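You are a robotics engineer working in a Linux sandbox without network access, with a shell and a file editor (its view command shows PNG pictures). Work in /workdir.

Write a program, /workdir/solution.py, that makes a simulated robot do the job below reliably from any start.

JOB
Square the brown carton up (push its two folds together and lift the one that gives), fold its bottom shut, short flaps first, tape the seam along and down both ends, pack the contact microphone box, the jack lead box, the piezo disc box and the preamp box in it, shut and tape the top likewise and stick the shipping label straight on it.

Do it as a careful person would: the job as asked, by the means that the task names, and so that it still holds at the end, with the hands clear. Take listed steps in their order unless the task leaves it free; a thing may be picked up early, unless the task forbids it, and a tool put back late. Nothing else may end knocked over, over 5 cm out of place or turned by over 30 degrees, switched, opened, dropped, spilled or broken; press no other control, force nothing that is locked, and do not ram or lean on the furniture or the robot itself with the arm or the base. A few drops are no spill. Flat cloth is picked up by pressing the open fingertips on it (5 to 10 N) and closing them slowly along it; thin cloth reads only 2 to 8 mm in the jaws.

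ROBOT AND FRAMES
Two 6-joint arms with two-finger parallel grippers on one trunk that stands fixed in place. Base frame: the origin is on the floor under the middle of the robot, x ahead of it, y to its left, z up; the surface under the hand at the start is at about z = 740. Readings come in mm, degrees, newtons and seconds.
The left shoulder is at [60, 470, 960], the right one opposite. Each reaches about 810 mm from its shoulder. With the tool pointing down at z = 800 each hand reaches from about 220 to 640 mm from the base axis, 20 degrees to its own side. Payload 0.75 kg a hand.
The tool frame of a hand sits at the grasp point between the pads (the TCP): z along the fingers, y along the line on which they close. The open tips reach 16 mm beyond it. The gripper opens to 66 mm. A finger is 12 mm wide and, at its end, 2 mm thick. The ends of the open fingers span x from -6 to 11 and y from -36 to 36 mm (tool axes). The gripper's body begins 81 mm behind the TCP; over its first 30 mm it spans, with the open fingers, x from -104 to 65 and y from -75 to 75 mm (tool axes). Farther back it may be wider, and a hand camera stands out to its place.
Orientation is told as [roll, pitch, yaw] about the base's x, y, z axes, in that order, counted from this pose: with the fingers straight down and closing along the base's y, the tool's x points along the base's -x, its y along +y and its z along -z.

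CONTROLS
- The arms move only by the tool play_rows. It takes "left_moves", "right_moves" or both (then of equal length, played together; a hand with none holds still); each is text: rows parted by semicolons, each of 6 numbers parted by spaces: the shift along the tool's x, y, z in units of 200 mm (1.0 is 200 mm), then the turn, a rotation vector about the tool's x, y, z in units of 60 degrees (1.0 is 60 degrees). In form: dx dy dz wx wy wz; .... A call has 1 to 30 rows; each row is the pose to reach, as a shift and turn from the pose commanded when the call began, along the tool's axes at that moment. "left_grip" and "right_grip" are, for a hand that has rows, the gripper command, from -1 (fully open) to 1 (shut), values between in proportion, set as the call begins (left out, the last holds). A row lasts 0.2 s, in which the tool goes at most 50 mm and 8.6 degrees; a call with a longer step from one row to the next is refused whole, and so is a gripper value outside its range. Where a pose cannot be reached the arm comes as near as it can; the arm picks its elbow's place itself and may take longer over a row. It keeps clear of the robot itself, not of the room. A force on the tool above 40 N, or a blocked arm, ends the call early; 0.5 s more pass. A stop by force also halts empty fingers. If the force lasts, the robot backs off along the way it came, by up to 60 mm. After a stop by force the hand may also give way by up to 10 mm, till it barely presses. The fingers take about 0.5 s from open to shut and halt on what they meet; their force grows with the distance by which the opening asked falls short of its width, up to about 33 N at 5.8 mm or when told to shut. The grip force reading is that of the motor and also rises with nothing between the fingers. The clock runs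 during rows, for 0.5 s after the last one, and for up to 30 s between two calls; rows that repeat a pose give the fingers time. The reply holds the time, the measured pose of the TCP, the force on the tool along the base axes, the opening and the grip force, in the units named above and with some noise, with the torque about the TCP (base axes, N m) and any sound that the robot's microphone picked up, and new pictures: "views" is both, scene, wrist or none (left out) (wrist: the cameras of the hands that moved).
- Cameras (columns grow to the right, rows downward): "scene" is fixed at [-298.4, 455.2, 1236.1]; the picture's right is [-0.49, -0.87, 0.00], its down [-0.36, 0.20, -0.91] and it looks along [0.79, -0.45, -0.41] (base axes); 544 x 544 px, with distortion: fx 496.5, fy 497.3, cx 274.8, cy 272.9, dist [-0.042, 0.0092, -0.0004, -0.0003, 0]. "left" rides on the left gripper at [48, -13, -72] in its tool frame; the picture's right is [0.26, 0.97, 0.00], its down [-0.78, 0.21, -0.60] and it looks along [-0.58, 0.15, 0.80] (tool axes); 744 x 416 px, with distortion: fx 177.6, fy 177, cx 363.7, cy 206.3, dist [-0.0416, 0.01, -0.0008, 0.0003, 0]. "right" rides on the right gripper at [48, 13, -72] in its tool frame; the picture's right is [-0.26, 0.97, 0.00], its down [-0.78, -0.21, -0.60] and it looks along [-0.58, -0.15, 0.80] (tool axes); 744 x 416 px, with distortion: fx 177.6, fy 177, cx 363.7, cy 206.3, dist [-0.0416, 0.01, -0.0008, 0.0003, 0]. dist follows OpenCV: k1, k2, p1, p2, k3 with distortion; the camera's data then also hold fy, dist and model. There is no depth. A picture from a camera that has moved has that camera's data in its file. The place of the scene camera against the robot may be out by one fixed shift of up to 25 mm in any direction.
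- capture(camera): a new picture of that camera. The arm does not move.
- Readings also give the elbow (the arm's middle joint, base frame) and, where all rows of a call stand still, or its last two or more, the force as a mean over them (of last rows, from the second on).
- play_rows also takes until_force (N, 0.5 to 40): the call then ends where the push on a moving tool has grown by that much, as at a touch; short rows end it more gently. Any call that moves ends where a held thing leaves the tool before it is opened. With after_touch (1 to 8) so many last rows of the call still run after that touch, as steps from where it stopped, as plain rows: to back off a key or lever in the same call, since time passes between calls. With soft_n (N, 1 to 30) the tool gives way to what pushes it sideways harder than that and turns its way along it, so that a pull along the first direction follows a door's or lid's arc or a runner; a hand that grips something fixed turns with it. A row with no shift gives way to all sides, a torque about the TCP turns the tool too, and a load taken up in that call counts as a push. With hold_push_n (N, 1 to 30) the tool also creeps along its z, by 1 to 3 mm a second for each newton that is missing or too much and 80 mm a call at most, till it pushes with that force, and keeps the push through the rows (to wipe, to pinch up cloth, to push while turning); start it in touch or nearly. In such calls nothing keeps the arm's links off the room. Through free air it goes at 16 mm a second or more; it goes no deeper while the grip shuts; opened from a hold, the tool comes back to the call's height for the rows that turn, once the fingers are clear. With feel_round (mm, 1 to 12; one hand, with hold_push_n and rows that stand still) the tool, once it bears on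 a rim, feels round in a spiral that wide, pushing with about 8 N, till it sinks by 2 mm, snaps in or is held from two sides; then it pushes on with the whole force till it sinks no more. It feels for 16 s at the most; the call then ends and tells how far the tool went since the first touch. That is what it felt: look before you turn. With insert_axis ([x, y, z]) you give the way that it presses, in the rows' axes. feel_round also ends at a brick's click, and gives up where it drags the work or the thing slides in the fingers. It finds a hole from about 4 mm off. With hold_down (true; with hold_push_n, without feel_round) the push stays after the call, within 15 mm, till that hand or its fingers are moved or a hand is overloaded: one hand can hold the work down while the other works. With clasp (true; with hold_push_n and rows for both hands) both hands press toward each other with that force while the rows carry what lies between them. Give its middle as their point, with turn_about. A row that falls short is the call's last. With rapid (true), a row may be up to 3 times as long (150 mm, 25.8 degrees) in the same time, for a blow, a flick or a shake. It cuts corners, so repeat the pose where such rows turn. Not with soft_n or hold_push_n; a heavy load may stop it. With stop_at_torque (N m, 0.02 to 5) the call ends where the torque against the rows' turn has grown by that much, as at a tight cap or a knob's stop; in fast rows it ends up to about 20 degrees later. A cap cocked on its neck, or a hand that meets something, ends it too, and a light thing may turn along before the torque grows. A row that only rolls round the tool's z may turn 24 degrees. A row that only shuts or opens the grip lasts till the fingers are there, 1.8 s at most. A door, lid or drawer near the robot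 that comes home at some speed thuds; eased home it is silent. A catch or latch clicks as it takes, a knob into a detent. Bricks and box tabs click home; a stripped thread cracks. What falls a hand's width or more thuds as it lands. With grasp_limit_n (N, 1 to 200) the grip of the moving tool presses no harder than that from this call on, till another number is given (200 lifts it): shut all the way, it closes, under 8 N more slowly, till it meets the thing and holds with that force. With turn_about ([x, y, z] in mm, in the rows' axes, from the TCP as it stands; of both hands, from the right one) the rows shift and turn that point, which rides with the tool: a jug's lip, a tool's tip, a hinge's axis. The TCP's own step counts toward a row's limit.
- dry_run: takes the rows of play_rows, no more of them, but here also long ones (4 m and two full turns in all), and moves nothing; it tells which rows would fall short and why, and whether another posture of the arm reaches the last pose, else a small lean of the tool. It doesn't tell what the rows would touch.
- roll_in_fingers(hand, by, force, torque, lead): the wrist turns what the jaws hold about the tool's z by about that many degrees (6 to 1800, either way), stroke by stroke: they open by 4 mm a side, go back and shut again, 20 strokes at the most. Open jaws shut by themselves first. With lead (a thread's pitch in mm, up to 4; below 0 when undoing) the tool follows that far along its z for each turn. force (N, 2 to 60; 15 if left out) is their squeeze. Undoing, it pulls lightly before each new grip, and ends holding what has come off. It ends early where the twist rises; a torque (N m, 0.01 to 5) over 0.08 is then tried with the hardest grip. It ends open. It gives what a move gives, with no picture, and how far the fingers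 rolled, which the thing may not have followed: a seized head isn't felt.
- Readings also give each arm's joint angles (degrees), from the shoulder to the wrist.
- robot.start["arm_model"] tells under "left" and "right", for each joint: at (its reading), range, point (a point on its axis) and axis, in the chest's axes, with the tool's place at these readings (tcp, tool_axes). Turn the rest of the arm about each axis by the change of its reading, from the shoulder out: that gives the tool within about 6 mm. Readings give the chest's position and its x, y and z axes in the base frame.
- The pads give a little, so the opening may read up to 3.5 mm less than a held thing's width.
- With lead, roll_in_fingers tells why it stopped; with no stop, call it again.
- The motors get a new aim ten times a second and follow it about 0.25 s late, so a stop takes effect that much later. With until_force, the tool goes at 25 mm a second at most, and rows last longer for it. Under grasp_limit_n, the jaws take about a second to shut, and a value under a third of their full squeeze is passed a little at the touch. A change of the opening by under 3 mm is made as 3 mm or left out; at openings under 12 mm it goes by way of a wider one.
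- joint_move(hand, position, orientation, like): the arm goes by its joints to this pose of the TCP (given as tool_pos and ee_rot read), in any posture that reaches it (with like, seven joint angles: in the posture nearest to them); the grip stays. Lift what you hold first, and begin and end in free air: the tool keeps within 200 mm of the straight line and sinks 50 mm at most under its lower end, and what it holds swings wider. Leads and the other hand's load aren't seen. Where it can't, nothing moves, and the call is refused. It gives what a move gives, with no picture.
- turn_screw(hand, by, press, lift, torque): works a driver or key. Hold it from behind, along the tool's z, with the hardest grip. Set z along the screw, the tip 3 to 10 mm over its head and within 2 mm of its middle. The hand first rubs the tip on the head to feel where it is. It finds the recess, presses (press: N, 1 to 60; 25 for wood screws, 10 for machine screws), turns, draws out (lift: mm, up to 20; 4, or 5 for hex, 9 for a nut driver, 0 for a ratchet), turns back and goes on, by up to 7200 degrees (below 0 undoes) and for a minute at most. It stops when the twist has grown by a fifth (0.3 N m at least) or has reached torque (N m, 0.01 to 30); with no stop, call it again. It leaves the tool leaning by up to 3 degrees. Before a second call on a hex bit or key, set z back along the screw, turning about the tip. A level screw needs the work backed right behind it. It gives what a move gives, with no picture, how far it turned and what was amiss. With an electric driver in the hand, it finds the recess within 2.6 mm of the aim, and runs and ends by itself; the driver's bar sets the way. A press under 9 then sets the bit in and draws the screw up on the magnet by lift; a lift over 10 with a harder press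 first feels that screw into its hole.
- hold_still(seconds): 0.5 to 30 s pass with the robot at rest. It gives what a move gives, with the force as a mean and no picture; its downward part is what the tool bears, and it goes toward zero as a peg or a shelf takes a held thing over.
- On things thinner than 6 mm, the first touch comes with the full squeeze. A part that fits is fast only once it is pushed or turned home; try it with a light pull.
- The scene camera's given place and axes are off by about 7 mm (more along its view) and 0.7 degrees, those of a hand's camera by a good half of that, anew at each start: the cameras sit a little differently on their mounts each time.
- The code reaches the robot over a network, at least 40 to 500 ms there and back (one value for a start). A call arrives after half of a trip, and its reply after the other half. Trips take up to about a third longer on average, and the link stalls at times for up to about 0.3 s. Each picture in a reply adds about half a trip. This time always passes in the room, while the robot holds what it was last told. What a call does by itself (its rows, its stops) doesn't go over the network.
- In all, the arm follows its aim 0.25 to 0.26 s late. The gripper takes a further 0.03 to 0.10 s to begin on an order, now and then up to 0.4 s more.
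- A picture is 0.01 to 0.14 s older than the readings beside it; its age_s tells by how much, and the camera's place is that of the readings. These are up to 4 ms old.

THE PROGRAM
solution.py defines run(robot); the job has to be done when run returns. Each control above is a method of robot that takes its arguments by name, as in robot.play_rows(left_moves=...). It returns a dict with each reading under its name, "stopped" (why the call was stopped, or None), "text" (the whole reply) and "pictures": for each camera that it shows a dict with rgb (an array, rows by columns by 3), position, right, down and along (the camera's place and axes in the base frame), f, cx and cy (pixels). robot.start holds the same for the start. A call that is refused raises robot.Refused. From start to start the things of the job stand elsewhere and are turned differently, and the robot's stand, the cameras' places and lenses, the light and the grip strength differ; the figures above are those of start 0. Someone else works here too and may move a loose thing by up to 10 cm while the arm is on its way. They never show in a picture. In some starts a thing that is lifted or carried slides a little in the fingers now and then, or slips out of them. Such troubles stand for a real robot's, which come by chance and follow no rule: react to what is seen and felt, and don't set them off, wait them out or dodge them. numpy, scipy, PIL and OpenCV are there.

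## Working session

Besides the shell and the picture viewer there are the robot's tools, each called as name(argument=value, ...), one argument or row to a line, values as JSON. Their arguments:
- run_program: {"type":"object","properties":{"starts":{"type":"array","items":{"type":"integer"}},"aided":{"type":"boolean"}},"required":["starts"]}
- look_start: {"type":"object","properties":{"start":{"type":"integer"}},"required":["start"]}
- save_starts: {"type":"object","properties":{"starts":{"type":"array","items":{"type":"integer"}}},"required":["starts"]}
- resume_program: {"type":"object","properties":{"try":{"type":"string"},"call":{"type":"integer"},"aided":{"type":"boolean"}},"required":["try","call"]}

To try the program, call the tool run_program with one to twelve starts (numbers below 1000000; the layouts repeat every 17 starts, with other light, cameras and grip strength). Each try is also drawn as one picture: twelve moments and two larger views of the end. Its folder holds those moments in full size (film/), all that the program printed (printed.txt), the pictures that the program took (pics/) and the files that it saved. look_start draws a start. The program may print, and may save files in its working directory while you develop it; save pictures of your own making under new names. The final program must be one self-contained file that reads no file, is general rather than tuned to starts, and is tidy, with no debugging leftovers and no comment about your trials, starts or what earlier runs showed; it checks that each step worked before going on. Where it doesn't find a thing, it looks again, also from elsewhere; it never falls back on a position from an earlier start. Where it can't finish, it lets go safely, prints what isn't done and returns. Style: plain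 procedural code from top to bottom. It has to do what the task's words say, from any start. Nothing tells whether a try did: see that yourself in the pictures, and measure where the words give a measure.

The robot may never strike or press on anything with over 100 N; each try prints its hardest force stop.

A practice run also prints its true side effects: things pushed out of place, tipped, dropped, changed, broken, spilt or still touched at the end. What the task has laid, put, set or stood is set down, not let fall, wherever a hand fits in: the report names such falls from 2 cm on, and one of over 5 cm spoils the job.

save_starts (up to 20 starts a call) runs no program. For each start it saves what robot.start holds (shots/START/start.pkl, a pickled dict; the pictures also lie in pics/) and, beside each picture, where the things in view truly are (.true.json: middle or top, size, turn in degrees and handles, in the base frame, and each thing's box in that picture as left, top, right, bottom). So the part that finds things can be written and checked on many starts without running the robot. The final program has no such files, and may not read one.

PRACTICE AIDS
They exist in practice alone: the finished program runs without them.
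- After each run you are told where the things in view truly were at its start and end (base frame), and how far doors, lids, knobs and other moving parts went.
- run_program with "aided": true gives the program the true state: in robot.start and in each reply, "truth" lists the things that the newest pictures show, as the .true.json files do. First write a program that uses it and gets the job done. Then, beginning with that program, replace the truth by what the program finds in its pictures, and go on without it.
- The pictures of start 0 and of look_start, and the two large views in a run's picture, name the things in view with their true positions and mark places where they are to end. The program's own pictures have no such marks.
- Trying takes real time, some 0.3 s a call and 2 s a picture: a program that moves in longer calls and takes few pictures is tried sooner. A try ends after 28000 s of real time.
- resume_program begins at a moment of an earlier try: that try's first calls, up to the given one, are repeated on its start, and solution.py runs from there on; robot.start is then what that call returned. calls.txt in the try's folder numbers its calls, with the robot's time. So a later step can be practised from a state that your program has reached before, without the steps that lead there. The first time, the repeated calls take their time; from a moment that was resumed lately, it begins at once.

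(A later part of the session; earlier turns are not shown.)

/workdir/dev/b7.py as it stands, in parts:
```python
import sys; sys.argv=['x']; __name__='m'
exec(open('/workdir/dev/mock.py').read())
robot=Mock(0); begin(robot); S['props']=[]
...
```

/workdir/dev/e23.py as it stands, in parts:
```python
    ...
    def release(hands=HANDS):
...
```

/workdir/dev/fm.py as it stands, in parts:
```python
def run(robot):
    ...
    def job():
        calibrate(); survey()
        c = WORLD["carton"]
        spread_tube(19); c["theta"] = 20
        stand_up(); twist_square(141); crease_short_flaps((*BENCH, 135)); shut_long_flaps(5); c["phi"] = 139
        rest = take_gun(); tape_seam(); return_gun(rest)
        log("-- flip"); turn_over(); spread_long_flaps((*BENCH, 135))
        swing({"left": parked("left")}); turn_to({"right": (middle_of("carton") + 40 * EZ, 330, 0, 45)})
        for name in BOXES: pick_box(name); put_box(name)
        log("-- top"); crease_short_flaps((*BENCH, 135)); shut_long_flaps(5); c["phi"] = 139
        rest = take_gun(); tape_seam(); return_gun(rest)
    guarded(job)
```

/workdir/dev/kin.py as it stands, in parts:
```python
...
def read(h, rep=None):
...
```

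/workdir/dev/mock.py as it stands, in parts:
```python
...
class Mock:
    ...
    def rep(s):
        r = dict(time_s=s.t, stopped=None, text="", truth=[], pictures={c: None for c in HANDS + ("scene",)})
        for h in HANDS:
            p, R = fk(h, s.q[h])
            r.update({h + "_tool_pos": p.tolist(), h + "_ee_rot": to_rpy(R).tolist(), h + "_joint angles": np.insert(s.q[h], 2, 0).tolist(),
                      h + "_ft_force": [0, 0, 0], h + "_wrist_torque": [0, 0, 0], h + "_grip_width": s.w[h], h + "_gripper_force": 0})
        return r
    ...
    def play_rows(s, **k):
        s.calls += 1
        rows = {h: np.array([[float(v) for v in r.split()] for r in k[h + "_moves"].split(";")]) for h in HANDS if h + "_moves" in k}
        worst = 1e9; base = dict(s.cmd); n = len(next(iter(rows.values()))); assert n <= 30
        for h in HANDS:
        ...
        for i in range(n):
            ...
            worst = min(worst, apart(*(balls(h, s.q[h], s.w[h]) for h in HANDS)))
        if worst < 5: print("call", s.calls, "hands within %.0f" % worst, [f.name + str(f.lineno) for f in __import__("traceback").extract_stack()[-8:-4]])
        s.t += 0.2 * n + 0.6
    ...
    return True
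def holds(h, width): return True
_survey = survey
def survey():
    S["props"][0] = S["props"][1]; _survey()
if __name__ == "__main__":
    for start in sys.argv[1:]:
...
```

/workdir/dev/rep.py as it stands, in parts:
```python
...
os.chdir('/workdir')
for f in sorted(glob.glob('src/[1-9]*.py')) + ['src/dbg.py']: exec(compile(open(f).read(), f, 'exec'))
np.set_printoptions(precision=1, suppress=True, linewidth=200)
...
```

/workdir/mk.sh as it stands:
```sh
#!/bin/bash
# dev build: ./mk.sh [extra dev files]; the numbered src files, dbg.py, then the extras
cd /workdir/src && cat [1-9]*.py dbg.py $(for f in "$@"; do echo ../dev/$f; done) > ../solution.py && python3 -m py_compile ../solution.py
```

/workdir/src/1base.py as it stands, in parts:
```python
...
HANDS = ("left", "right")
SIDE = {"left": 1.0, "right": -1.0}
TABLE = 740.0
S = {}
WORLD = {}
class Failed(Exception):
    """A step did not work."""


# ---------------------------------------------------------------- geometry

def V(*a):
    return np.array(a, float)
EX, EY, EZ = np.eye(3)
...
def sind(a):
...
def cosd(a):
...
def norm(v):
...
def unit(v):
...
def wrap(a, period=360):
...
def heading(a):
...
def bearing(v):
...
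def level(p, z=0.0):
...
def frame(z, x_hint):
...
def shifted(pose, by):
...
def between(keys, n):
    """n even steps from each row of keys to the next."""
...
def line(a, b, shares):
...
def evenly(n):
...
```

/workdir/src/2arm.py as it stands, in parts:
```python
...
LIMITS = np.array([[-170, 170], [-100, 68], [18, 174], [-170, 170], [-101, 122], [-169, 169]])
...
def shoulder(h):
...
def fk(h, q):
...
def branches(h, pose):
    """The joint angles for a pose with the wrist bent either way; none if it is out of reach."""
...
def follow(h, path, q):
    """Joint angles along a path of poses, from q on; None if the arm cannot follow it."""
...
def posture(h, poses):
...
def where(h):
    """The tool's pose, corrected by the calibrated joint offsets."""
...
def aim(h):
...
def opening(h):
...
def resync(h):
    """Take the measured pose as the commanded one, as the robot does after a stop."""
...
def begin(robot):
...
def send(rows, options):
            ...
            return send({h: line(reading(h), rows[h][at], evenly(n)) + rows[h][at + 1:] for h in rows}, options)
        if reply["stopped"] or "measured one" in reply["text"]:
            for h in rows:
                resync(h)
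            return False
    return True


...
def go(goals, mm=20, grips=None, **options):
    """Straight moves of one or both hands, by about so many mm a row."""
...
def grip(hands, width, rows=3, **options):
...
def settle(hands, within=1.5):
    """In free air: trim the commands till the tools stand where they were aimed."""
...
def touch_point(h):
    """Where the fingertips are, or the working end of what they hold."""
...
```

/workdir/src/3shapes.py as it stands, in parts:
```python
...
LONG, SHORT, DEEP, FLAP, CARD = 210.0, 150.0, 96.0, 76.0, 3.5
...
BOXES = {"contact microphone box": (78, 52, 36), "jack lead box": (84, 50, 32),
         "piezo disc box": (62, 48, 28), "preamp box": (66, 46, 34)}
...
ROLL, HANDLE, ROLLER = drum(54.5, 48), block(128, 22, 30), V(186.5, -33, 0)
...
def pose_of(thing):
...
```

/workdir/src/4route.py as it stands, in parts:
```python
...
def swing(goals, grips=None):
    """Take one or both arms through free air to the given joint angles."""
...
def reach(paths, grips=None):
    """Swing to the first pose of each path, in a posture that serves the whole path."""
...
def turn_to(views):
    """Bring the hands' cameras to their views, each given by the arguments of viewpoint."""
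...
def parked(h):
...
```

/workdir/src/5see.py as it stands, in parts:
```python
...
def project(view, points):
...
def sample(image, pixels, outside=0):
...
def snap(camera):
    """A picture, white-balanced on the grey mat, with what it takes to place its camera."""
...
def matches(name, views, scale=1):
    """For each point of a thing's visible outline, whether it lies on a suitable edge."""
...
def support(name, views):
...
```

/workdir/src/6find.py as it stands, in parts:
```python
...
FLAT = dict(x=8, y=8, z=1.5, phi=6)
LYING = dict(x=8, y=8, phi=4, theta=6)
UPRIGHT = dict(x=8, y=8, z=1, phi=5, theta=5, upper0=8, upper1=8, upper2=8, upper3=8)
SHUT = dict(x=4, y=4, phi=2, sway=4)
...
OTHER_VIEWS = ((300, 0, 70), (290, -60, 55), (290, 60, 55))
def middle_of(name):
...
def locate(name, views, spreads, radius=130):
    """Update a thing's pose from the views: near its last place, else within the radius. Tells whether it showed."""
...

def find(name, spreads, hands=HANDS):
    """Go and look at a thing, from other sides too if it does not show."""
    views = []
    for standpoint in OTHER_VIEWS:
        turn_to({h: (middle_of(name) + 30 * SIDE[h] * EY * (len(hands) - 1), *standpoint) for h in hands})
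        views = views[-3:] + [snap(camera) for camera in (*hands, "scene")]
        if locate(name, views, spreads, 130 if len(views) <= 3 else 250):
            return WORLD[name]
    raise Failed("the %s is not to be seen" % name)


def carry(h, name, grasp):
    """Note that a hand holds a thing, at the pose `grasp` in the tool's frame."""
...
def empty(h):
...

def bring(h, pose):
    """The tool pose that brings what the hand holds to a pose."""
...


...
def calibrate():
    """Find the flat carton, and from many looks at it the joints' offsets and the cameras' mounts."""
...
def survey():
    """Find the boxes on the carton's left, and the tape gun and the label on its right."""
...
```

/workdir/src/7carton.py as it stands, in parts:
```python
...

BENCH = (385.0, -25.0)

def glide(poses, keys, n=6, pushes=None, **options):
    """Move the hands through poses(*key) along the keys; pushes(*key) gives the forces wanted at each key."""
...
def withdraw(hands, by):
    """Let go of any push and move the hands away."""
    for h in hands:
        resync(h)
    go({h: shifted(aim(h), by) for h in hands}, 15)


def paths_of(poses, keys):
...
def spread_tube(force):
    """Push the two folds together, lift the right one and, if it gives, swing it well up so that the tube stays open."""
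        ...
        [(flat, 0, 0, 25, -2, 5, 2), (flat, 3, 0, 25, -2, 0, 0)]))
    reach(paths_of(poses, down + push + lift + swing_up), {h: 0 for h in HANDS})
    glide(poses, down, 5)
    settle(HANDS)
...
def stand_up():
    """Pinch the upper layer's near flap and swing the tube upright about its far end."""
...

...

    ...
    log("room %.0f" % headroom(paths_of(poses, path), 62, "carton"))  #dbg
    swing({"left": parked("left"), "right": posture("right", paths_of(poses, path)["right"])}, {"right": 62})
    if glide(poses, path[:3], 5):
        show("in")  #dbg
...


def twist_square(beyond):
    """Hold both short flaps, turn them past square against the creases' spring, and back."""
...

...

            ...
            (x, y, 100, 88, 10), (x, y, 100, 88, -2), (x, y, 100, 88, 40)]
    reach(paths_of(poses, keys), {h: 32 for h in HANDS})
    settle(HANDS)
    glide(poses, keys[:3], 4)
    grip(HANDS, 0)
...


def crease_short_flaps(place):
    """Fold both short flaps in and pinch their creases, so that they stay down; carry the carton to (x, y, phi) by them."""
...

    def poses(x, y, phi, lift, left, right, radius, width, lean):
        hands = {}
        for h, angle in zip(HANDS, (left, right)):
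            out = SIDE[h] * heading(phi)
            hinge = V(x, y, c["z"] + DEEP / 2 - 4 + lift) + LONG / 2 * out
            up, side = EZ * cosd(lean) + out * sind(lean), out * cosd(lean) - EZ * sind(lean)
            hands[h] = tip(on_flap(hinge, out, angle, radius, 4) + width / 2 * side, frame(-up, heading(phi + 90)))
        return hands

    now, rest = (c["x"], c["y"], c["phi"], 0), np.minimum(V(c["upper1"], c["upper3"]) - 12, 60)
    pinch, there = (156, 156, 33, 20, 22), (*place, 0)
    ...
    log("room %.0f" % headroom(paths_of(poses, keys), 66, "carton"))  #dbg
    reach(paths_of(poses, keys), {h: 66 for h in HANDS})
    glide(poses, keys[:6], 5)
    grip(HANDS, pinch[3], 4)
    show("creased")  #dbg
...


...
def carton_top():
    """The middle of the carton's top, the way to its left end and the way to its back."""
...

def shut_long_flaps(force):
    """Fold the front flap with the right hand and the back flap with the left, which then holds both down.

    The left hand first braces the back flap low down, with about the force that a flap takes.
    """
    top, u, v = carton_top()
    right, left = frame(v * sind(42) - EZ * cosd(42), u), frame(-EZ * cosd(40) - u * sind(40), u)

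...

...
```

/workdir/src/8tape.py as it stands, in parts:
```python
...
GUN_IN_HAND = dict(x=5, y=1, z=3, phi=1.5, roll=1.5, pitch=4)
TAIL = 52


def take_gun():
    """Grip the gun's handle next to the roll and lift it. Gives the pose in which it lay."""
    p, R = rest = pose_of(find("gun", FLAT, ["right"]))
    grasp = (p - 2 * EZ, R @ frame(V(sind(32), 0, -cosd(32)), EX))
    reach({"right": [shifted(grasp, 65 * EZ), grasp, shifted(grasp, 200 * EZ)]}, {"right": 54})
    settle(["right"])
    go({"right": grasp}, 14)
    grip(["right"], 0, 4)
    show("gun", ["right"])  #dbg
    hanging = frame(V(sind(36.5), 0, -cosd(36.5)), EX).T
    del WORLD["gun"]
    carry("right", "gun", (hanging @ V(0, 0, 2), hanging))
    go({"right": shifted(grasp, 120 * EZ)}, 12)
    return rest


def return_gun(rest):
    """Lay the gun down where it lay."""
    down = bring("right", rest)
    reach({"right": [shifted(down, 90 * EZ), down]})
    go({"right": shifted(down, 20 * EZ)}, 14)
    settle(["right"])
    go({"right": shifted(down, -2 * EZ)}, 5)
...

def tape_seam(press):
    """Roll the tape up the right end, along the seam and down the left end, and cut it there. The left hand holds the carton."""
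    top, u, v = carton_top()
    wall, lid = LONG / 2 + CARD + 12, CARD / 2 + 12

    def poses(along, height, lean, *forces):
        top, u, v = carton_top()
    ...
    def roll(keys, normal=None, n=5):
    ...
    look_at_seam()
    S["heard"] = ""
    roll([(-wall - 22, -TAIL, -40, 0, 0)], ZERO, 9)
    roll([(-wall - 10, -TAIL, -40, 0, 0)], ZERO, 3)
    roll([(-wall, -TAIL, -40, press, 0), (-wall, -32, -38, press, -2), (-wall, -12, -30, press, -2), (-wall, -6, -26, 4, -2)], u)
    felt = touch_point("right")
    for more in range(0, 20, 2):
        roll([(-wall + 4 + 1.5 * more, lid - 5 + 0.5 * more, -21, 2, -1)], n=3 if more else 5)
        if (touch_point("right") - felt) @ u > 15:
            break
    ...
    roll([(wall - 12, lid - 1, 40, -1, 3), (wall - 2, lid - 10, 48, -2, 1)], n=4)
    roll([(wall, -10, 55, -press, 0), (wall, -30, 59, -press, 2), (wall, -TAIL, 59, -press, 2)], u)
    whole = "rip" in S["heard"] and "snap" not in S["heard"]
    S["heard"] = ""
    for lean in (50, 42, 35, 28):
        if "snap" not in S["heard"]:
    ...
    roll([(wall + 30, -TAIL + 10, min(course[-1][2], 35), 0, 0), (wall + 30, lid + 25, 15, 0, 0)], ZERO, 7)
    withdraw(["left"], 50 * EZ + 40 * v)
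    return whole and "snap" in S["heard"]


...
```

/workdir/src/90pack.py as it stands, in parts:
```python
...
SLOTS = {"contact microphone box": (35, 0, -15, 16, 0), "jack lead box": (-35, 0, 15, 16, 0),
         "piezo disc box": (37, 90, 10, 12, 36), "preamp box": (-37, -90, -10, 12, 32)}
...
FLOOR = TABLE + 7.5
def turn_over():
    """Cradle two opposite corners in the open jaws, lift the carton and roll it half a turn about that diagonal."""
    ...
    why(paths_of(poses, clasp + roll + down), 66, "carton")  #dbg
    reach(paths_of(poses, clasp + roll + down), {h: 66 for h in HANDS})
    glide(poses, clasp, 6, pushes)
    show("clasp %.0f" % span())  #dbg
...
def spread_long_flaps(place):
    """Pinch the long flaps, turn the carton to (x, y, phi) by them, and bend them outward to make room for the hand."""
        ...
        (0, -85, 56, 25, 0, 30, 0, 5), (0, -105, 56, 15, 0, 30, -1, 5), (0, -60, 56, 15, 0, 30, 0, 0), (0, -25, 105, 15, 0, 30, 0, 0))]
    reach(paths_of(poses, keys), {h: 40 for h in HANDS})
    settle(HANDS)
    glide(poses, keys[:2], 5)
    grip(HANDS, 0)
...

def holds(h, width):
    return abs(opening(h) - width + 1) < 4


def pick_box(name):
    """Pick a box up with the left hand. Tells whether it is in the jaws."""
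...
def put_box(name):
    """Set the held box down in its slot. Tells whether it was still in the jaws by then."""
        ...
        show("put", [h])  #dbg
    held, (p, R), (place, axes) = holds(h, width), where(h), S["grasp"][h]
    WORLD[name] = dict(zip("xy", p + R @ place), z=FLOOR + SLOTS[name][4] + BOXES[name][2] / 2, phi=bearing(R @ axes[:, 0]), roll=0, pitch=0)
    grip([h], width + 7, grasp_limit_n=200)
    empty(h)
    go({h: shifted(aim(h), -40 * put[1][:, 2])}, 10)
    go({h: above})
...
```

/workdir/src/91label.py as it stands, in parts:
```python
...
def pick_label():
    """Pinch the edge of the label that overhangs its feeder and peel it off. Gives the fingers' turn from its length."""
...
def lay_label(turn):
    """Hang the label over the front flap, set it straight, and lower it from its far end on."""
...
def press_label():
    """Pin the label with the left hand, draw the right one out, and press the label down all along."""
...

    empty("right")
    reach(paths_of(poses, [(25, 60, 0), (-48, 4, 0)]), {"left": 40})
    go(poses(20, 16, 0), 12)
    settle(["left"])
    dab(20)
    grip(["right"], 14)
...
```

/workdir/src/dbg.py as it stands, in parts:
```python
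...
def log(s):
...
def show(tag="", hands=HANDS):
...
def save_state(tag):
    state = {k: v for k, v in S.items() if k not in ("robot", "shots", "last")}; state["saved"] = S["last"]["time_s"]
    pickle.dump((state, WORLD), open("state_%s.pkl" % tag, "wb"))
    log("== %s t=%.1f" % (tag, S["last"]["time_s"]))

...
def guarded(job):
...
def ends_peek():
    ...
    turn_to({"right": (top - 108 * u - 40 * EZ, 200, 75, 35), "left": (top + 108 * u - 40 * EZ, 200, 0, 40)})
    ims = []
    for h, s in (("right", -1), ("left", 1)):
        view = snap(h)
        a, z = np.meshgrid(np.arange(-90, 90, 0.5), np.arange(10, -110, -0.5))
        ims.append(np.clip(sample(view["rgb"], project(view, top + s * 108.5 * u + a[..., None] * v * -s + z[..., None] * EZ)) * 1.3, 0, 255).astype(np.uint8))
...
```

```bash
cd /workdir && cp -r src src_bak_ctx7 && python3 - <<'EOF'
import re
def sub(f, a, b, n=1):
    s = open(f).read(); assert s.count(a) >= 1, (f, a); open(f, "w").write(s.replace(a, b) if n == 0 else s.replace(a, b, n))

sub("src/1base.py", '''    """A step did not work."""
''', '''    """A step did not work."""


class Dropped(Failed):
    """A thing has slipped out of the hand."""
''')
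sub("src/2arm.py", '''        if reply["stopped"] or "measured one" in reply["text"]:
            for h in rows:
                resync(h)
            return False
''', '''        if slid or reply["stopped"] or "measured one" in reply["text"]:
            for h in rows:
                resync(h)
            if slid:
                raise Dropped("the %s hand has lost what it held" % slid[2])
            return False
''')
sub("src/6find.py", '''def find(name, spreads, hands=HANDS):
    """Go and look at a thing, from other sides too if it does not show."""
    views = []
    for standpoint in OTHER_VIEWS:
        turn_to({h: (middle_of(name) + 30 * SIDE[h] * EY * (len(hands) - 1), *standpoint) for h in hands})
        views = views[-3:] + [snap(camera) for camera in (*hands, "scene")]
        if locate(name, views, spreads, 130 if len(views) <= 3 else 250):
            return WORLD[name]
    raise Failed("the %s is not to be seen" % name)
''', '''def look_for(name, spreads, hands=HANDS):
    """Go and look at a thing, from other sides too if need be. Tells whether it showed."""
    views = []
    for standpoint, radius in zip(OTHER_VIEWS, (130, 250, 250)):
        turn_to({h: (middle_of(name) + 30 * SIDE[h] * EY * (len(hands) - 1), *standpoint) for h in hands})
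        views = views[-3:] + [snap(camera) for camera in (*hands, "scene")]
        if locate(name, views, spreads, radius):
            return True
    return False


def find(name, spreads, hands=HANDS):
    if not look_for(name, spreads, hands):
        raise Failed("the %s is not to be seen" % name)
    return WORLD[name]


def reach_for(name, spreads, paths, width):
    """Swing to the start of paths that lead to a thing. Tells whether the thing is still in its place."""
    thing, last = WORLD[name], dict(WORLD[name])
    reach(paths, {h: width for h in paths})
    settle(paths)
    views = [snap(camera) for camera in (*paths, "scene")]
    if not locate(name, views, spreads):
        log("  unseen: support %.2f of %d" % (support(name, views), len(matches(name, views))))  #dbg
        return np.sum(matches(name, views) - 0.3) > -8
    if norm([thing[key] - last[key] for key in ("x", "y", "phi")]) > 9:
        log("  MOVED %s" % np.round([thing[key] - last[key] for key in ("x", "y", "phi")]))  #dbg
        return False
    thing.update(last)
    return True
''')
sub("src/6find.py", '''def bring(h, pose):''', '''def release(h, name, z):
    """Note that a thing has left a hand and lies below it, with its middle at the height z."""
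    (p, R), (place, axes) = where(h), S["grasp"][h]
    WORLD[name] = dict(zip("xy", p + R @ place), z=z, phi=bearing(R @ axes[:, 0]), roll=0, pitch=0)
    empty(h)


def holds(h, width):
    return abs(opening(h) - width + 1) < 4


def bring(h, pose):''')
sub("src/90pack.py", '''def holds(h, width):
    return abs(opening(h) - width + 1) < 4


''', '')

f = "src/7carton.py"
sub(f, '''    reach(paths_of(poses, down + push + lift + swing_up), {h: 0 for h in HANDS})
''', '''    if not reach_for("carton", LYING, paths_of(poses, down + push + lift + swing_up), 0):
        return
''')
sub(f, '''    swing({"left": parked("left"), "right": posture("right", paths_of(poses, path)["right"])}, {"right": 62})
''', '''    swing({"left": parked("left")})
    if not reach_for("carton", LYING, paths_of(poses, path), 62):
        return
''')
sub(f, '''    reach(paths_of(poses, keys), {h: 32 for h in HANDS})
    settle(HANDS)
''', '''    if not reach_for("carton", UPRIGHT, paths_of(poses, keys), 32):
        return
''')
sub(f, '''    reach(paths_of(poses, keys), {h: 66 for h in HANDS})
    glide(poses, keys[:6], 5)
''', '''    if not reach_for("carton", UPRIGHT, paths_of(poses, keys), 66):
        return
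    glide(poses, keys[:6], 5)
''')
sub(f, '''    reach(paths_of(poses, keys), {h: 66 for h in HANDS})
    settle(HANDS)
    for part''', '''    if not reach_for("carton", UPRIGHT, paths_of(poses, keys), 66):
        return False
    for part''')
sub(f, '''def shut_long_flaps(force):
    """Fold the front flap with the right hand and the back flap with the left, which then holds both down.

    The left hand first braces the back flap low down, with about the force that a flap takes.
    """
    top, u, v = carton_top()
''', '''def shut_long_flaps():
    """Fold the front flap with the right hand and the back flap with the left, which then holds both down.

    The left hand first braces the back flap low down, with about the force that a flap takes. Tells whether they are shut.
    """
    top, u, v = carton_top()
    force = 5 if abs(WORLD["carton"]["upper2"]) < 18 else 2.5
''')

f = "src/90pack.py"
sub(f, '''    reach(paths_of(poses, clasp + roll + down), {h: 66 for h in HANDS})
''', '''    if not reach_for("carton", SHUT, paths_of(poses, clasp + roll + down), 66):
        return
''')
sub(f, '''    reach(paths_of(poses, keys), {h: 40 for h in HANDS})
    settle(HANDS)
''', '''    if not reach_for("carton", UPRIGHT, paths_of(poses, keys), 40):
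        return
''')
sub(f, '''    held, (p, R), (place, axes) = holds(h, width), where(h), S["grasp"][h]
    WORLD[name] = dict(zip("xy", p + R @ place), z=FLOOR + SLOTS[name][4] + BOXES[name][2] / 2, phi=bearing(R @ axes[:, 0]), roll=0, pitch=0)
    grip([h], width + 7, grasp_limit_n=200)
    empty(h)
''', '''    held = holds(h, width)
    release(h, name, FLOOR + SLOTS[name][4] + BOXES[name][2] / 2)
    grip([h], width + 7, grasp_limit_n=200)
''')

f = "src/8tape.py"
s = open(f).read()
a, b = s.index("def take_gun"), s.index("def return_gun")
s = s[:a] + '''def take_gun():
    """Grip the gun's handle next to the roll and lift it. Tells whether it is in the jaws."""
    p, R = pose_of(find("gun", FLAT, ["right"]))
    grasp = (p - 2 * EZ, R @ frame(V(sind(32), 0, -cosd(32)), EX))
    if not reach_for("gun", FLAT, {"right": [shifted(grasp, 65 * EZ), grasp, shifted(grasp, 200 * EZ)]}, 54):
        return False
    if go({"right": grasp}, 14):
        grip(["right"], 0, 4)
    show("gun", ["right"])  #dbg
    if not holds("right", 22):
        grip(["right"], 54)
        withdraw(["right"], 80 * EZ)
        return False
    S.setdefault("rest", (p, R))
    hanging = frame(V(sind(36.5), 0, -cosd(36.5)), EX).T
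    del WORLD["gun"]
    carry("right", "gun", (hanging @ V(0, 0, 2), hanging))
    go({"right": shifted(grasp, 120 * EZ)}, 12)
    return True


''' + s[b:]
open(f, "w").write(s)
sub(f, "TAIL = 52", "TAIL = 50")
sub(f, '''def return_gun(rest):
    """Lay the gun down where it lay."""
    down = bring("right", rest)
''', '''def return_gun():
    """Lay the gun down where it lay."""
    down = bring("right", S["rest"])
''')
sub(f, '''    empty("right")
    grip(["right"], 54)
    go({"right": shifted(down, 80 * EZ)}, 14)
    WORLD["gun"] = dict(zip("xyz", rest[0]), phi=bearing(rest[1][:, 0]), roll=0, pitch=0)
''', '''    release("right", "gun", S.pop("rest")[0][2])
    grip(["right"], 54)
    go({"right": shifted(down, 80 * EZ)}, 14)
''')
sub(f, '''    """Roll the tape up the right end, along the seam and down the left end, and cut it there. The left hand holds the carton."""
''', '''    """Roll the tape up the right end, along the seam and down the left end, and cut it there. The left hand holds the carton.

    Tells whether the tape was heard to run off in one piece.
    """
''')
sub(f, '''    S["heard"] = ""
    roll([(-wall - 22''', '''    roll([(-wall - 22''')
sub(f, '''    roll([(-wall, -TAIL, -40, press, 0), (-wall, -32, -38, press, -2), (-wall, -12, -30, press, -2), (-wall, -6, -26, 4, -2)], u)
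    felt = touch_point("right")
''', '''    roll([(-wall, -TAIL, -40, press, 0)], u)
    felt = touch_point("right")
    roll([(-wall, -32, -38, press, -2)], u)
    S["heard"] = ""
    roll([(-wall, -12, -30, press, -2), (-wall, -6, -26, 4, -2)], u)
''')
sub(f, '''@ u > 15:''', '''@ u > 18:''')
sub(f, '''    roll([(wall, -10, 55, -press, 0), (wall, -30, 59, -press, 2), (wall, -TAIL, 59, -press, 2)], u)
    whole = "rip" in S["heard"] and "snap" not in S["heard"]
    S["heard"] = ""
''', '''    roll([(wall, -10, 55, -press, 0)], u)
    whole = S["heard"].count("rip") > 5 and "snap" not in S["heard"]
    roll([(wall, -30, 59, -press, 2), (wall, -TAIL, 59, -press, 2)], u)
    S["heard"] = ""
''')
sub(f, '''    withdraw(["left"], 50 * EZ + 40 * v)
    return whole and "snap" in S["heard"]
''', '''    return whole
''')
open(f, "a").write('''

def tails_show():
    """Whether the tape runs down both ends: there the middle of the wall is of a stronger colour than its sides."""
    top, u, v = carton_top()
    ends = {h: top + SIDE[h] * (LONG / 2 + CARD) * u for h in HANDS}
    turn_to({"right": (ends["right"] - 40 * EZ, 200, 75, 35), "left": (ends["left"] - 40 * EZ, 200, 0, 40)})
    views = {h: snap(h) for h in HANDS}
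    locate("carton", [*views.values(), snap("scene")], SHUT)
    top, u, v = carton_top()
    across, down = np.meshgrid(np.arange(-52, 53, 2), np.arange(12, 32, 2))
    gains = []
    for h, view in views.items():
        wall = top + SIDE[h] * (LONG / 2 + CARD) * u + across[..., None] * v - down[..., None] * EZ
        red, green, blue = np.moveaxis(sample(view["rgb"], project(view, wall)), -1, 0)
        strength = (red - blue) / (red + blue + 1)
        gains.append(np.median(strength[np.abs(across) < 14]) - np.median(strength[np.abs(across) > 34]))
    log("  tails %s" % np.round(gains, 2)); ends_draw(views)  #dbg
    return min(gains) > 0.1
''')

f = "src/dbg.py"
sub(f, '''    ims = []
    for h, s in (("right", -1), ("left", 1)):
        view = snap(h)
''', '''    ends_draw({h: snap(h) for h in HANDS})


def ends_draw(views):
    top, u, v = carton_top()
    ims = []
    for h, s in (("right", -1), ("left", 1)):
        view = views[h]
''')
sub(f, '''    pickle.dump((state, WORLD), open("state_%s.pkl" % tag, "wb"))
    log("== %s t=%.1f" % (tag, S["last"]["time_s"]))''', '''    while os.path.exists("state_%s.pkl" % tag): tag += "+"
    pickle.dump((state, WORLD), open("state_%s.pkl" % tag, "wb"))
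    log("== %s t=%.1f" % (tag, S["last"]["time_s"]))''')

open("src/92run.py", "w").write('''

# ---------------------------------------------------------------- the job

def prepare():
    calibrate()
    survey()


def open_up():
    """Open the flat carton and stand it on its lower flaps."""
    c = WORLD["carton"]
    for force in (19, 19, 22, 22, 24, 24):
        if find("carton", LYING)["theta"] < 12:
            spread_tube(force)
            save_state("spread")  #dbg
        if find("carton", LYING)["theta"] >= 12:
            lying = dict(c)
            stand_up()
            if c["tilt"] and look_for("carton", UPRIGHT):
                return
            c.update(lying)
    raise Failed("the carton does not open")


def square_up():
    c, beyond = WORLD["carton"], 141
    for _ in range(5):
        twist_square(beyond)
        if abs(find("carton", UPRIGHT)["theta"] - 90) <= 6:
            return
        if c["theta"] > 70:
            beyond = min(beyond + 90 - c["theta"], 152)
    raise Failed("the carton does not stay square")


def fold_short_flaps():
    c = WORLD["carton"]
    for _ in range(5):
        crease_short_flaps((*BENCH, 135))
        find("carton", UPRIGHT)
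        if min(c["upper1"], c["upper3"]) > 85:
            return
    raise Failed("the short flaps do not stay down")


def with_gun(press):
    """Fetch the gun, tape the seam and lay the gun back. Tells whether the tape ran off in one piece."""
    whole = False
    for _ in range(5):
        try:
            if not take_gun():
                continue
            save_state("gun")  #dbg
            if not whole:
                try:
                    whole = tape_seam(press)
                except Dropped:
                    raise
                except Failed as error:
                    print(error)
                    log("  FAILED %s" % error)  #dbg
                    withdraw(["right"], 80 * EZ)
            save_state("taped")  #dbg
            return_gun()
            return whole
        except Dropped:
            log("  DROPPED gun")  #dbg
            release("right", "gun", S["rest"][0][2])
            grip(["right"], 54)
    raise Failed("the tape gun does not stay in the hand")


def shut_and_tape():
    for press in (7.5, 7.5, 8.5, 8.5, 9.5):
        shut = shut_long_flaps()
        save_state("shut")  #dbg
        whole = shut and with_gun(press)
        withdraw(["left"], 50 * EZ + 40 * carton_top()[2])
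        c = find("carton", UPRIGHT)
        if whole and min(c["upper0"], c["upper2"]) > 80 and tails_show():
            c.update(upper0=90, upper1=92, upper2=90, upper3=92)
            return
    raise Failed("the seam is not taped")


def turn_upright():
    """Turn the carton onto its taped bottom and spread its long flaps."""
    c = WORLD["carton"]
    for _ in range(4):
        before = dict(c)
        turn_over()
        if c["lower"] and look_for("carton", UPRIGHT):
            break
        c.update(before)
        find("carton", SHUT)
    else:
        raise Failed("the carton is not turned over")
    save_state("flipped")  #dbg
    for _ in range(4):
        spread_long_flaps((*BENCH, 135))
        find("carton", UPRIGHT)
        if max(c["upper0"], c["upper2"]) < -36:
            return
    raise Failed("the long flaps are in the way")


def pack():
    swing({"left": parked("left")})
    turn_to({"right": (middle_of("carton") + 40 * EZ, 330, 0, 45)})
    for name, size in BOXES.items():
        for _ in range(5):
            try:
                if pick_box(name) and put_box(name):
                    break
            except Dropped:
                log("  DROPPED %s" % name); show("", ["left"])  #dbg
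                release("left", name, TABLE + 6 + size[2] / 2)
                grip(["left"], 66)
        else:
            raise Failed("the %s is not packed" % name)
        save_state(name[:3])  #dbg
    find("carton", UPRIGHT)


def stick_label():
    find("carton", SHUT)
    lay_label(pick_label())
    press_label()
    label = find("label", FLAT)
    if abs(wrap(label["phi"] - WORLD["carton"]["phi"], 180)) > 5:
        raise Failed("the label is not straight")


def let_go():
    """Take the hands clear of the work, and lay the gun back if it is still held."""
    withdraw(HANDS, 40 * EZ)
    if "rest" in S and "gun" not in WORLD:
        return_gun()
    swing({h: parked(h) for h in HANDS})


JOB = (("finding the things", prepare), ("opening the carton", open_up), ("squaring it up", square_up),
       ("folding the bottom's short flaps", fold_short_flaps), ("shutting and taping the bottom", shut_and_tape),
       ("turning the carton over", turn_upright), ("packing the boxes", pack),
       ("folding the top's short flaps", fold_short_flaps), ("shutting and taping the top", shut_and_tape),
       ("sticking the label on", stick_label))


def run(robot):
    begin(robot)
    work(0)  #dbg


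def work(first):  #dbg
    for i, (what, step) in enumerate(JOB):
        if i < first: continue  #dbg
        save_state("s%d" % i)  #dbg
        try:
            step()
        except (Failed, S["robot"].Refused) as error:
            log("FAILED in %s: %s" % (what, error))  #dbg
            print("Stopped, because %s. Not done: %s." % (error, "; ".join(what for what, step in JOB[i:])))
            break
    else:
        print("The carton is packed, taped and labelled.")
    try:
        let_go()
    except (Failed, S["robot"].Refused) as error:
        print("The hands are not clear, because %s." % error)
''')
open("dev/fa.py", "w").write('''_run = run
def run(robot):
    guarded(lambda: _run(robot))
''')
EOF
grep -n "def support" -A4 src/5see.py; tail -c 300 src/90pack.py; head -c 100 src/91label.py
```

```text
183:def support(name, views):
184-    found = matches(name, views)
185-    return found.sum() / (len(found) + 6)
186-
187-
how("put", [h])  #dbg
    held = holds(h, width)
    release(h, name, FLOOR + SLOTS[name][4] + BOXES[name][2] / 2)
    grip([h], width + 7, grasp_limit_n=200)
    go({h: shifted(aim(h), -40 * put[1][:, 2])}, 10)
    go({h: above})
    locate(name, [snap(h), snap("right")], LOOSE, 0)
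    return held
# ---------------------------------------------------------------- the label

LABEL_IN_HAND = dict(x
```

```bash
cd /workdir && python3 - <<'EOF'
def sub(f, a, b):
    s = open(f).read(); assert s.count(a) >= 1, (f, a); open(f, "w").write(s.replace(a, b, 1))
sub("src/92run.py", '''        if find("carton", LYING)["theta"] < 12:''', '''        if c["theta"] < 12:''')
sub("dev/mock.py", '''stopped=None, text="",''', '''stopped=None, text="heard: rip",''')
sub("dev/mock.py", '''def holds(h, width): return True''', '''def holds(h, width): return True
def tails_show():
    top, u, v = carton_top()
    turn_to({"right": (top - 108 * u - 40 * EZ, 200, 75, 35), "left": (top + 108 * u - 40 * EZ, 200, 0, 40)})
    return True''')
sub("src/91label.py", "# ---------------------------------------------------------------- the label", "\n\n# ---------------------------------------------------------------- the label")
EOF
./mk.sh fa.py && time python3 dev/mock.py 0 5 10 2>&1 | tail -20; grep -E "FAILED|Error|####" /tmp/mock/log.txt
```

```text
Stopped, because the carton does not open. Not done: opening the carton; squaring it up; folding the bottom's short flaps; shutting and taping the bottom; turning the carton over; packing the boxes; folding the top's short flaps; shutting and taping the top; sticking the label on.
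mock 0 ok: 60 calls, t=120, cpu 1.0
Stopped, because the carton does not open. Not done: opening the carton; squaring it up; folding the bottom's short flaps; shutting and taping the bottom; turning the carton over; packing the boxes; folding the top's short flaps; shutting and taping the top; sticking the label on.
mock 5 ok: 61 calls, t=124, cpu 1.0
Stopped, because the carton does not open. Not done: opening the carton; squaring it up; folding the bottom's short flaps; shutting and taping the bottom; turning the carton over; packing the boxes; folding the top's short flaps; shutting and taping the top; sticking the label on.
mock 10 ok: 58 calls, t=136, cpu 1.1
#### 0
FAILED in opening the carton: the carton does not open
#### 5
FAILED in opening the carton: the carton does not open
#### 10
FAILED in opening the carton: the carton does not open
real	0m3.645s
user	0m3.645s
sys	0m0.085s
```

```bash
cd /workdir && python3 - <<'EOF'
def sub(f, a, b):
    s = open(f).read(); assert s.count(a) >= 1, (f, a); open(f, "w").write(s.replace(a, b, 1))
sub("dev/mock.py", '''_survey = survey''', '''_spread = spread_tube
def spread_tube(force):
    _spread(force); WORLD["carton"]["theta"] = 20
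_survey = survey''')
EOF
time python3 dev/mock.py 0 5 10 2>&1 | tail -20 | cut -c1-200; grep -E "FAILED|Error|####" /tmp/mock/log.txt | cut -c1-300
```

```text
the tape gun is held up
Stopped, because the seam is not taped. Not done: shutting and taping the bottom; turning the carton over; packing the boxes; folding the top's short flaps; shutting and taping the top; sticking the l
The hands are not clear, because the left arm cannot reach [ 367.   48. 1116.].
mock 0 ok: 211 calls, t=644, cpu 4.6
the tape gun is held up
the tape gun is held up
the tape gun is held up
the tape gun is held up
the tape gun is held up
Stopped, because the seam is not taped. Not done: shutting and taping the bottom; turning the carton over; packing the boxes; folding the top's short flaps; shutting and taping the top; sticking the l
The hands are not clear, because the left arm cannot reach [ 367.   48. 1116.].
mock 5 ok: 211 calls, t=639, cpu 4.3
the tape gun is held up
the tape gun is held up
the tape gun is held up
the tape gun is held up
the tape gun is held up
Stopped, because the seam is not taped. Not done: shutting and taping the bottom; turning the carton over; packing the boxes; folding the top's short flaps; shutting and taping the top; sticking the l
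The hands are not clear, because the left arm cannot reach [ 367.   48. 1116.].
mock 10 ok: 207 calls, t=654, cpu 3.7
#### 0
  FAILED the tape gun is held up
  FAILED the tape gun is held up
  FAILED the tape gun is held up
  FAILED the tape gun is held up
  FAILED the tape gun is held up
FAILED in shutting and taping the bottom: the seam is not taped
#### 5
  FAILED the tape gun is held up
  FAILED the tape gun is held up
  FAILED the tape gun is held up
  FAILED the tape gun is held up
  FAILED the tape gun is held up
FAILED in shutting and taping the bottom: the seam is not taped
#### 10
  FAILED the tape gun is held up
  FAILED the tape gun is held up
  FAILED the tape gun is held up
  FAILED the tape gun is held up
  FAILED the tape gun is held up
FAILED in shutting and taping the bottom: the seam is not taped
real	0m13.113s
user	0m13.089s
sys	0m0.081s
```

```bash
cd /workdir && python3 - <<'EOF'
def sub(f, a, b):
    s = open(f).read(); assert s.count(a) >= 1, (f, a); open(f, "w").write(s.replace(a, b, 1))
sub("dev/mock.py", '''_survey = survey''', '''def touch_point(h): return aim(h)[0] + aim(h)[1] @ S["contact"][h]
_survey = survey''')
sub("src/7carton.py", '''    """Let go of any push and move the hands away."""
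    for h in hands:
        resync(h)
    go({h: shifted(aim(h), by) for h in hands}, 15)
''', '''    """Let go of any push and move the hands away, and toward their shoulders where the reach demands it."""
    goals = {}
    for h in hands:
        resync(h)
        home = unit(level(shoulder(h) - aim(h)[0]))
        choices = [shifted(aim(h), by + back * home) for back in (0, 10, 25, 50)]
        goals[h] = next((goal for goal in choices if follow(h, line(aim(h), goal, evenly(8)), S["q"][h])), aim(h))
    go(goals, 15)
''')
EOF
./mk.sh fa.py; time python3 dev/mock.py 0 5 10 2>&1 | tail -20 | cut -c1-200; grep -E "FAILED|Error|####" /tmp/mock/log.txt | cut -c1-300
```

```text
an arm has no posture for the next step
an arm has no posture for the next step
an arm has no posture for the next step
an arm has no posture for the next step
Stopped, because the seam is not taped. Not done: shutting and taping the top; sticking the label on.
mock 0 ok: 340 calls, t=938, cpu 6.9
an arm has no posture for the next step
an arm has no posture for the next step
an arm has no posture for the next step
an arm has no posture for the next step
an arm has no posture for the next step
Stopped, because the seam is not taped. Not done: shutting and taping the top; sticking the label on.
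mock 5 ok: 341 calls, t=940, cpu 6.9
an arm has no posture for the next step
an arm has no posture for the next step
an arm has no posture for the next step
an arm has no posture for the next step
an arm has no posture for the next step
Stopped, because the seam is not taped. Not done: shutting and taping the top; sticking the label on.
mock 10 ok: 349 calls, t=962, cpu 6.7
#### 0
  FAILED an arm has no posture for the next step
  FAILED an arm has no posture for the next step
  FAILED an arm has no posture for the next step
  FAILED an arm has no posture for the next step
  FAILED an arm has no posture for the next step
FAILED in shutting and taping the top: the seam is not taped
#### 5
  FAILED an arm has no posture for the next step
  FAILED an arm has no posture for the next step
  FAILED an arm has no posture for the next step
  FAILED an arm has no posture for the next step
  FAILED an arm has no posture for the next step
FAILED in shutting and taping the top: the seam is not taped
#### 10
  FAILED an arm has no posture for the next step
  FAILED an arm has no posture for the next step
  FAILED an arm has no posture for the next step
  FAILED an arm has no posture for the next step
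  FAILED an arm has no posture for the next step
FAILED in shutting and taping the top: the seam is not taped
real	0m20.990s
user	0m20.782s
sys	0m0.076s
```

```bash
cd /workdir && cat > dev/c4.py <<'EOF'
import sys; sys.argv = sys.argv[:1]
exec(open("/workdir/dev/mock.py").read().split('if __name__')[0])
robot = Mock(0); begin(robot)
hanging = frame(V(sind(36.5), 0, -cosd(36.5)), EX).T
carry("right", "gun", (hanging @ V(0, 0, 2), hanging))
wall, lid = LONG / 2 + CARD + 12, CARD / 2 + 12
def margins(x, y, z, phi):
    top, u, v = V(x, y, z + 48), heading(phi), heading(phi - 90)
    def pose(along, height, lean):
        R = frame(-v, -EZ * cosd(lean) - u * sind(lean))
        return bring("right", (top + along * u + height * EZ - R @ ROLLER, R))
    keys = [(-wall - 35, 30, -25), (-wall - 22, -TAIL, -40), (-wall, -TAIL, -40), (-wall, lid, -20), (0, lid, -12), (40, lid, -5), (70, lid, 12), (92, lid, 28), (wall - 12, lid, 40), (wall, -10, 55), (wall, -TAIL, 59), (wall + 5, -TAIL, 28), (wall + 30, -TAIL + 10, 28), (wall + 30, lid + 25, 15)]
    best = None
    for q in branches("right", pose(*keys[0])):
        Q = []
        for k in between(keys, 4):
            b = branches("right", pose(*k))
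            if not b: Q = None; break
            q = min((q + wrap(c - q) for c in b), key=lambda c: np.abs(c - q).sum()); Q.append(q)
        if Q:
            Q = np.array(Q); m = np.minimum(Q - LIMITS[:, 0], LIMITS[:, 1] - Q)
            i = np.unravel_index(m.argmin(), m.shape)
            r = (m.min(), i[1], i[0] / 4, Q[i].round(), np.abs(np.diff(Q, axis=0)).max().round(), np.abs(Q[:, 4]).min().round(), Q[:, 2].min().round())
            if best is None or r[0] > best[0]: best = r
    return best
for z in (864, 790):
    for x, y in ((385, -25), (385, -40), (400, -25), (370, -25), (385, -10)):
        print(z, x, y, " ".join("%d:%s" % (phi, "none" if (b := margins(x, y, z, phi)) is None else "%.0f(j%d@%.0f,%d|w%d e%d)" % (b[0], b[1], b[2], b[4], b[5], b[6])) for phi in (125, 130, 135, 140, 145)))
EOF
python3 dev/c4.py
```

```text
864 385 -25 125:none 130:none 135:6(j1@10,13|w30 e27) 140:18(j1@10,11|w31 e51) 145:25(j1@1,11|w33 e56)
864 385 -40 125:none 130:none 135:13(j1@10,11|w30 e41) 140:22(j1@10,12|w31 e58) 145:25(j1@1,12|w32 e57)
864 400 -25 125:none 130:none 135:7(j1@10,12|w31 e28) 140:19(j1@10,11|w32 e51) 145:21(j1@1,11|w33 e48)
864 370 -25 125:none 130:none 135:5(j1@10,14|w29 e25) 140:18(j1@10,11|w31 e50) 145:26(j1@10,12|w32 e62)
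864 385 -10 125:none 130:none 135:none 140:14(j1@10,11|w32 e42) 145:23(j1@10,11|w33 e54)
790 385 -25 125:none 130:none 135:2(j1@10,16|w17 e35) 140:13(j1@10,18|w18 e56) 145:19(j1@1,18|w19 e63)
790 385 -40 125:none 130:none 135:8(j1@10,15|w16 e46) 140:16(j1@10,20|w18 e63) 145:20(j1@1,19|w18 e65)
790 400 -25 125:none 130:none 135:3(j1@10,15|w18 e36) 140:13(j1@10,18|w19 e56) 145:16(j1@1,17|w20 e57)
790 370 -25 125:none 130:none 135:2(j1@10,18|w16 e34) 140:12(j1@10,18|w17 e55) 145:19(j1@10,19|w18 e69)
790 385 -10 125:none 130:none 135:none 140:8(j1@10,17|w19 e47) 145:17(j1@10,18|w20 e62)
```

```bash
cd /workdir && sed -i 's/^BENCH = (385.0, -25.0)/BENCH = (385.0, -25.0)\nPLACE = (*BENCH, 140.0)/' src/7carton.py && sed -i 's/(\*BENCH, 135)/PLACE/' src/92run.py && ./mk.sh fa.py && cat > dev/c5.py <<'EOF'
"""joint margins of each step as a function of the carton's place"""
import sys; args = sys.argv[1:]; sys.argv = sys.argv[:1]
exec(open("/workdir/dev/mock.py").read().split('if __name__')[0])
import copy
rec = {}
_play = play
def play(paths, grips=None, **o):
    for h, path in paths.items():
        plan = follow(h, path, S["q"][h])
        if plan:
            Q = np.array(plan); m = np.minimum(Q - LIMITS[:, 0], LIMITS[:, 1] - Q); i = np.unravel_index(m.argmin(), m.shape)
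            rec[h] = min(rec.get(h, (99, 0)), (round(m.min()), int(i[1])))
    return _play(paths, grips, **o)
robot = Mock(0); begin(robot); prepare(); W0 = copy.deepcopy(WORLD)
def trial(step, z, x, y, phi, **more):
    global PLACE
    WORLD.clear(); WORLD.update(copy.deepcopy(W0)); rec.clear(); S.pop("rest", None)
    for h in HANDS: empty(h); robot.q[h] = parked(h); robot.cmd[h] = fk(h, parked(h))
    S["last"] = robot.rep()
    for h in HANDS: resync(h)
    WORLD["carton"].update(x=x, y=y, z=z, phi=phi, theta=90, tilt=90, lower=90 * (z < 800), **more)
    PLACE = (x, y, phi)
    try: step()
    except Failed as e: return "FAIL"
    return " ".join("%s%d(%d)" % (h[0], *rec[h]) for h in HANDS if h in rec)
def taping(): shut_long_flaps(); rec.clear(); take_gun(); rec.clear(); tape_seam(7.5)
def label(): t = pick_label(); rec.clear(); lay_label(t); press_label()
def packing():
    swing({"left": parked("left")}); turn_to({"right": (middle_of("carton") + 40 * EZ, 330, 0, 45)}); worst = (99, 0)
    for name in BOXES: pick_box(name); rec.clear(); put_box(name); worst = min(worst, rec["left"])
    rec["left"] = worst
shut = dict(upper0=90, upper1=92, upper2=90, upper3=92)
STEPS = [("crease b", lambda: crease_short_flaps(PLACE), 864, {}), ("long b", shut_long_flaps, 864, {}), ("tape b", taping, 864, {}), ("flip", turn_over, 864, shut),
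         ("spread", lambda: spread_long_flaps(PLACE), 790, {}), ("pack", packing, 790, dict(upper0=-50, upper2=-50)), ("crease t", lambda: crease_short_flaps(PLACE), 790, dict(upper0=-50, upper2=-50)),
         ("long t", shut_long_flaps, 790, dict(upper0=-50, upper2=-50)), ("tape t", taping, 790, {}), ("label", label, 790, shut)]
import io, contextlib
for x, y in eval(args[0]):
    print("==", x, y, args[1])
    for name, step, z, more in STEPS:
        out = io.StringIO()
        with contextlib.redirect_stdout(out): res = [trial(step, z, x, y, phi, **more) for phi in eval(args[1])]
        print("%-9s" % name, " | ".join("%-14s" % r for r in res), "near!" * ("hands within" in out.getvalue()))
EOF
python3 dev/c5.py "[(385,-25)]" "(132,136,140,144,148,152)"
```

```text
== 385 -25 (132,136,140,144,148,152)
crease b  l49(1) r12(2)  | FAIL           | FAIL           | FAIL           | FAIL           | FAIL           
long b    l47(1) r22(5)  | l46(1) r39(5)  | l46(1) r47(2)  | l45(1) r48(2)  | l44(1) r48(2)  | l43(1) r49(2)  
tape b    FAIL           | l28(1) r9(1)   | l31(1) r18(1)  | l34(1) r25(1)  | l37(1) r19(1)  | l39(1) r7(2)   near!
flip      l17(4) r10(4)  | l17(4) r10(4)  | l17(4) r10(4)  | l17(4) r10(4)  | l14(5) r10(4)  | l9(5) r10(4)   
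spread    l24(1) r32(5)  | l27(1) r26(5)  | l30(1) r22(5)  | l33(1) r18(5)  | l35(1) r15(5)  | l37(1) r12(5)  
pack      l16(1)         | l16(1)         | l16(1)         | l15(1)         | l15(1)         | l14(1)         
crease t  l41(1) r19(1)  | l40(1) r16(1)  | FAIL           | FAIL           | FAIL           | FAIL           
long t    l38(1) r30(2)  | l39(1) r28(2)  | l38(1) r23(3)  | l38(1) r18(3)  | l37(1) r27(2)  | l36(1) r28(2)  
tape t    FAIL           | l21(1) r5(1)   | l24(1) r13(1)  | l27(1) r18(1)  | l29(1) r15(1)  | l31(1) r7(1)   near!
label     l25(1) r34(1)  | l25(1) r32(1)  | l24(1) r28(4)  | l23(1) r25(4)  | l22(1) r21(4)  | l21(1) r22(1)  
```

```bash
cd /workdir && python3 - <<'EOF'
def sub(f, a, b):
    s = open(f).read(); assert s.count(a) >= 1, (f, a); open(f, "w").write(s.replace(a, b, 1))
sub("src/7carton.py", '''        hands = {}
        for h, angle in zip(HANDS, (left, right)):
            out = SIDE[h] * heading(phi)
''', '''        hands, ahead = {}, heading(phi - 90) * max(radius - 44, 0) / 150
        for h, angle in zip(HANDS, (left, right)):
            out = SIDE[h] * heading(phi)
''')
sub("src/7carton.py", "frame(-up, heading(phi + 90)))\n        return hands\n\n    now, rest", "frame(ahead - up, heading(phi + 90)))\n        return hands\n\n    now, rest")
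sub("dev/c5.py", '''STEPS = [''', '''def first(): WORLD["carton"].update(x=385, y=-25, phi=100); crease_short_flaps(PLACE)
STEPS = [("crease 1", first, 864, {}), ("crease 2", lambda: crease_short_flaps(PLACE), 864, dict(upper1=75, upper3=75)), ''')
EOF
./mk.sh fa.py; python3 dev/c5.py "[(385,-25),(385,-38)]" "(132,136,140,144,148)"
```

```text
== 385 -25 (132,136,140,144,148)
crease 1  l46(1) r25(1)  | l41(5) r21(1)  | l37(5) r17(1)  | l33(5) r12(1)  | FAIL           
crease 2  l44(1) r24(1)  | l40(5) r21(1)  | l36(5) r17(1)  | l33(5) r12(1)  | FAIL           
crease b  l39(5) r24(1)  | l34(5) r21(1)  | l29(5) r13(2)  | FAIL           | FAIL           
long b    l47(1) r22(5)  | l46(1) r39(5)  | l46(1) r47(2)  | l45(1) r48(2)  | l44(1) r48(2)  
tape b    FAIL           | l28(1) r9(1)   | l31(1) r18(1)  | l34(1) r25(1)  | l37(1) r19(1)  near!
flip      l17(4) r10(4)  | l17(4) r10(4)  | l17(4) r10(4)  | l17(4) r10(4)  | l14(5) r10(4)  
spread    l24(1) r32(5)  | l27(1) r26(5)  | l30(1) r22(5)  | l33(1) r18(5)  | l35(1) r15(5)  
pack      l16(1)         | l16(1)         | l16(1)         | l15(1)         | l15(1)         
crease t  l30(5) r19(1)  | l25(5) r16(1)  | l21(5) r12(1)  | l17(5) r8(1)   | FAIL           
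long t    l38(1) r30(2)  | l39(1) r28(2)  | l38(1) r23(3)  | l38(1) r18(3)  | l37(1) r27(2)  
tape t    FAIL           | l21(1) r5(1)   | l24(1) r13(1)  | l27(1) r18(1)  | l29(1) r15(1)  near!
label     l25(1) r34(1)  | l25(1) r32(1)  | l24(1) r28(4)  | l23(1) r25(4)  | l22(1) r21(4)  
== 385 -38 (132,136,140,144,148)
crease 1  l46(1) r26(1)  | l41(5) r23(1)  | l37(5) r20(1)  | l33(5) r15(1)  | l29(5) r10(1)  
crease 2  l41(1) r26(1)  | l40(1) r23(1)  | l37(5) r19(1)  | l33(5) r15(1)  | l29(5) r9(1)   
crease b  l39(5) r26(1)  | l34(5) r23(1)  | l29(5) r19(2)  | FAIL           | FAIL           
long b    l45(1) r22(5)  | l45(1) r41(5)  | l44(1) r45(2)  | l43(1) r46(2)  | l42(1) r46(2)  
tape b    FAIL           | l27(1) r15(1)  | l30(1) r22(1)  | l33(1) r27(1)  | l35(1) r20(1)  near!
flip      l17(4) r10(4)  | l17(4) r10(4)  | l17(4) r10(4)  | l17(4) r10(4)  | l15(5) r10(4)  
spread    l22(1) r29(5)  | l26(1) r24(5)  | l29(1) r20(5)  | l31(1) r16(5)  | l34(1) r13(5)  
pack      l13(1)         | l13(1)         | l13(1)         | l12(1)         | l12(1)         
crease t  l30(5) r20(1)  | l26(5) r18(1)  | l22(5) r14(1)  | l18(5) r11(1)  | l14(5) r3(2)   
long t    l37(1) r27(2)  | l37(1) r25(2)  | l37(1) r14(3)  | FAIL           | l35(1) r25(2)  
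tape t    FAIL           | l20(1) r9(1)   | l23(1) r16(1)  | l26(1) r21(1)  | l28(1) r15(1)  near!
label     l23(1) r34(1)  | l22(1) r30(4)  | l21(1) r27(4)  | l20(1) r24(4)  | l19(1) r25(1)  
```

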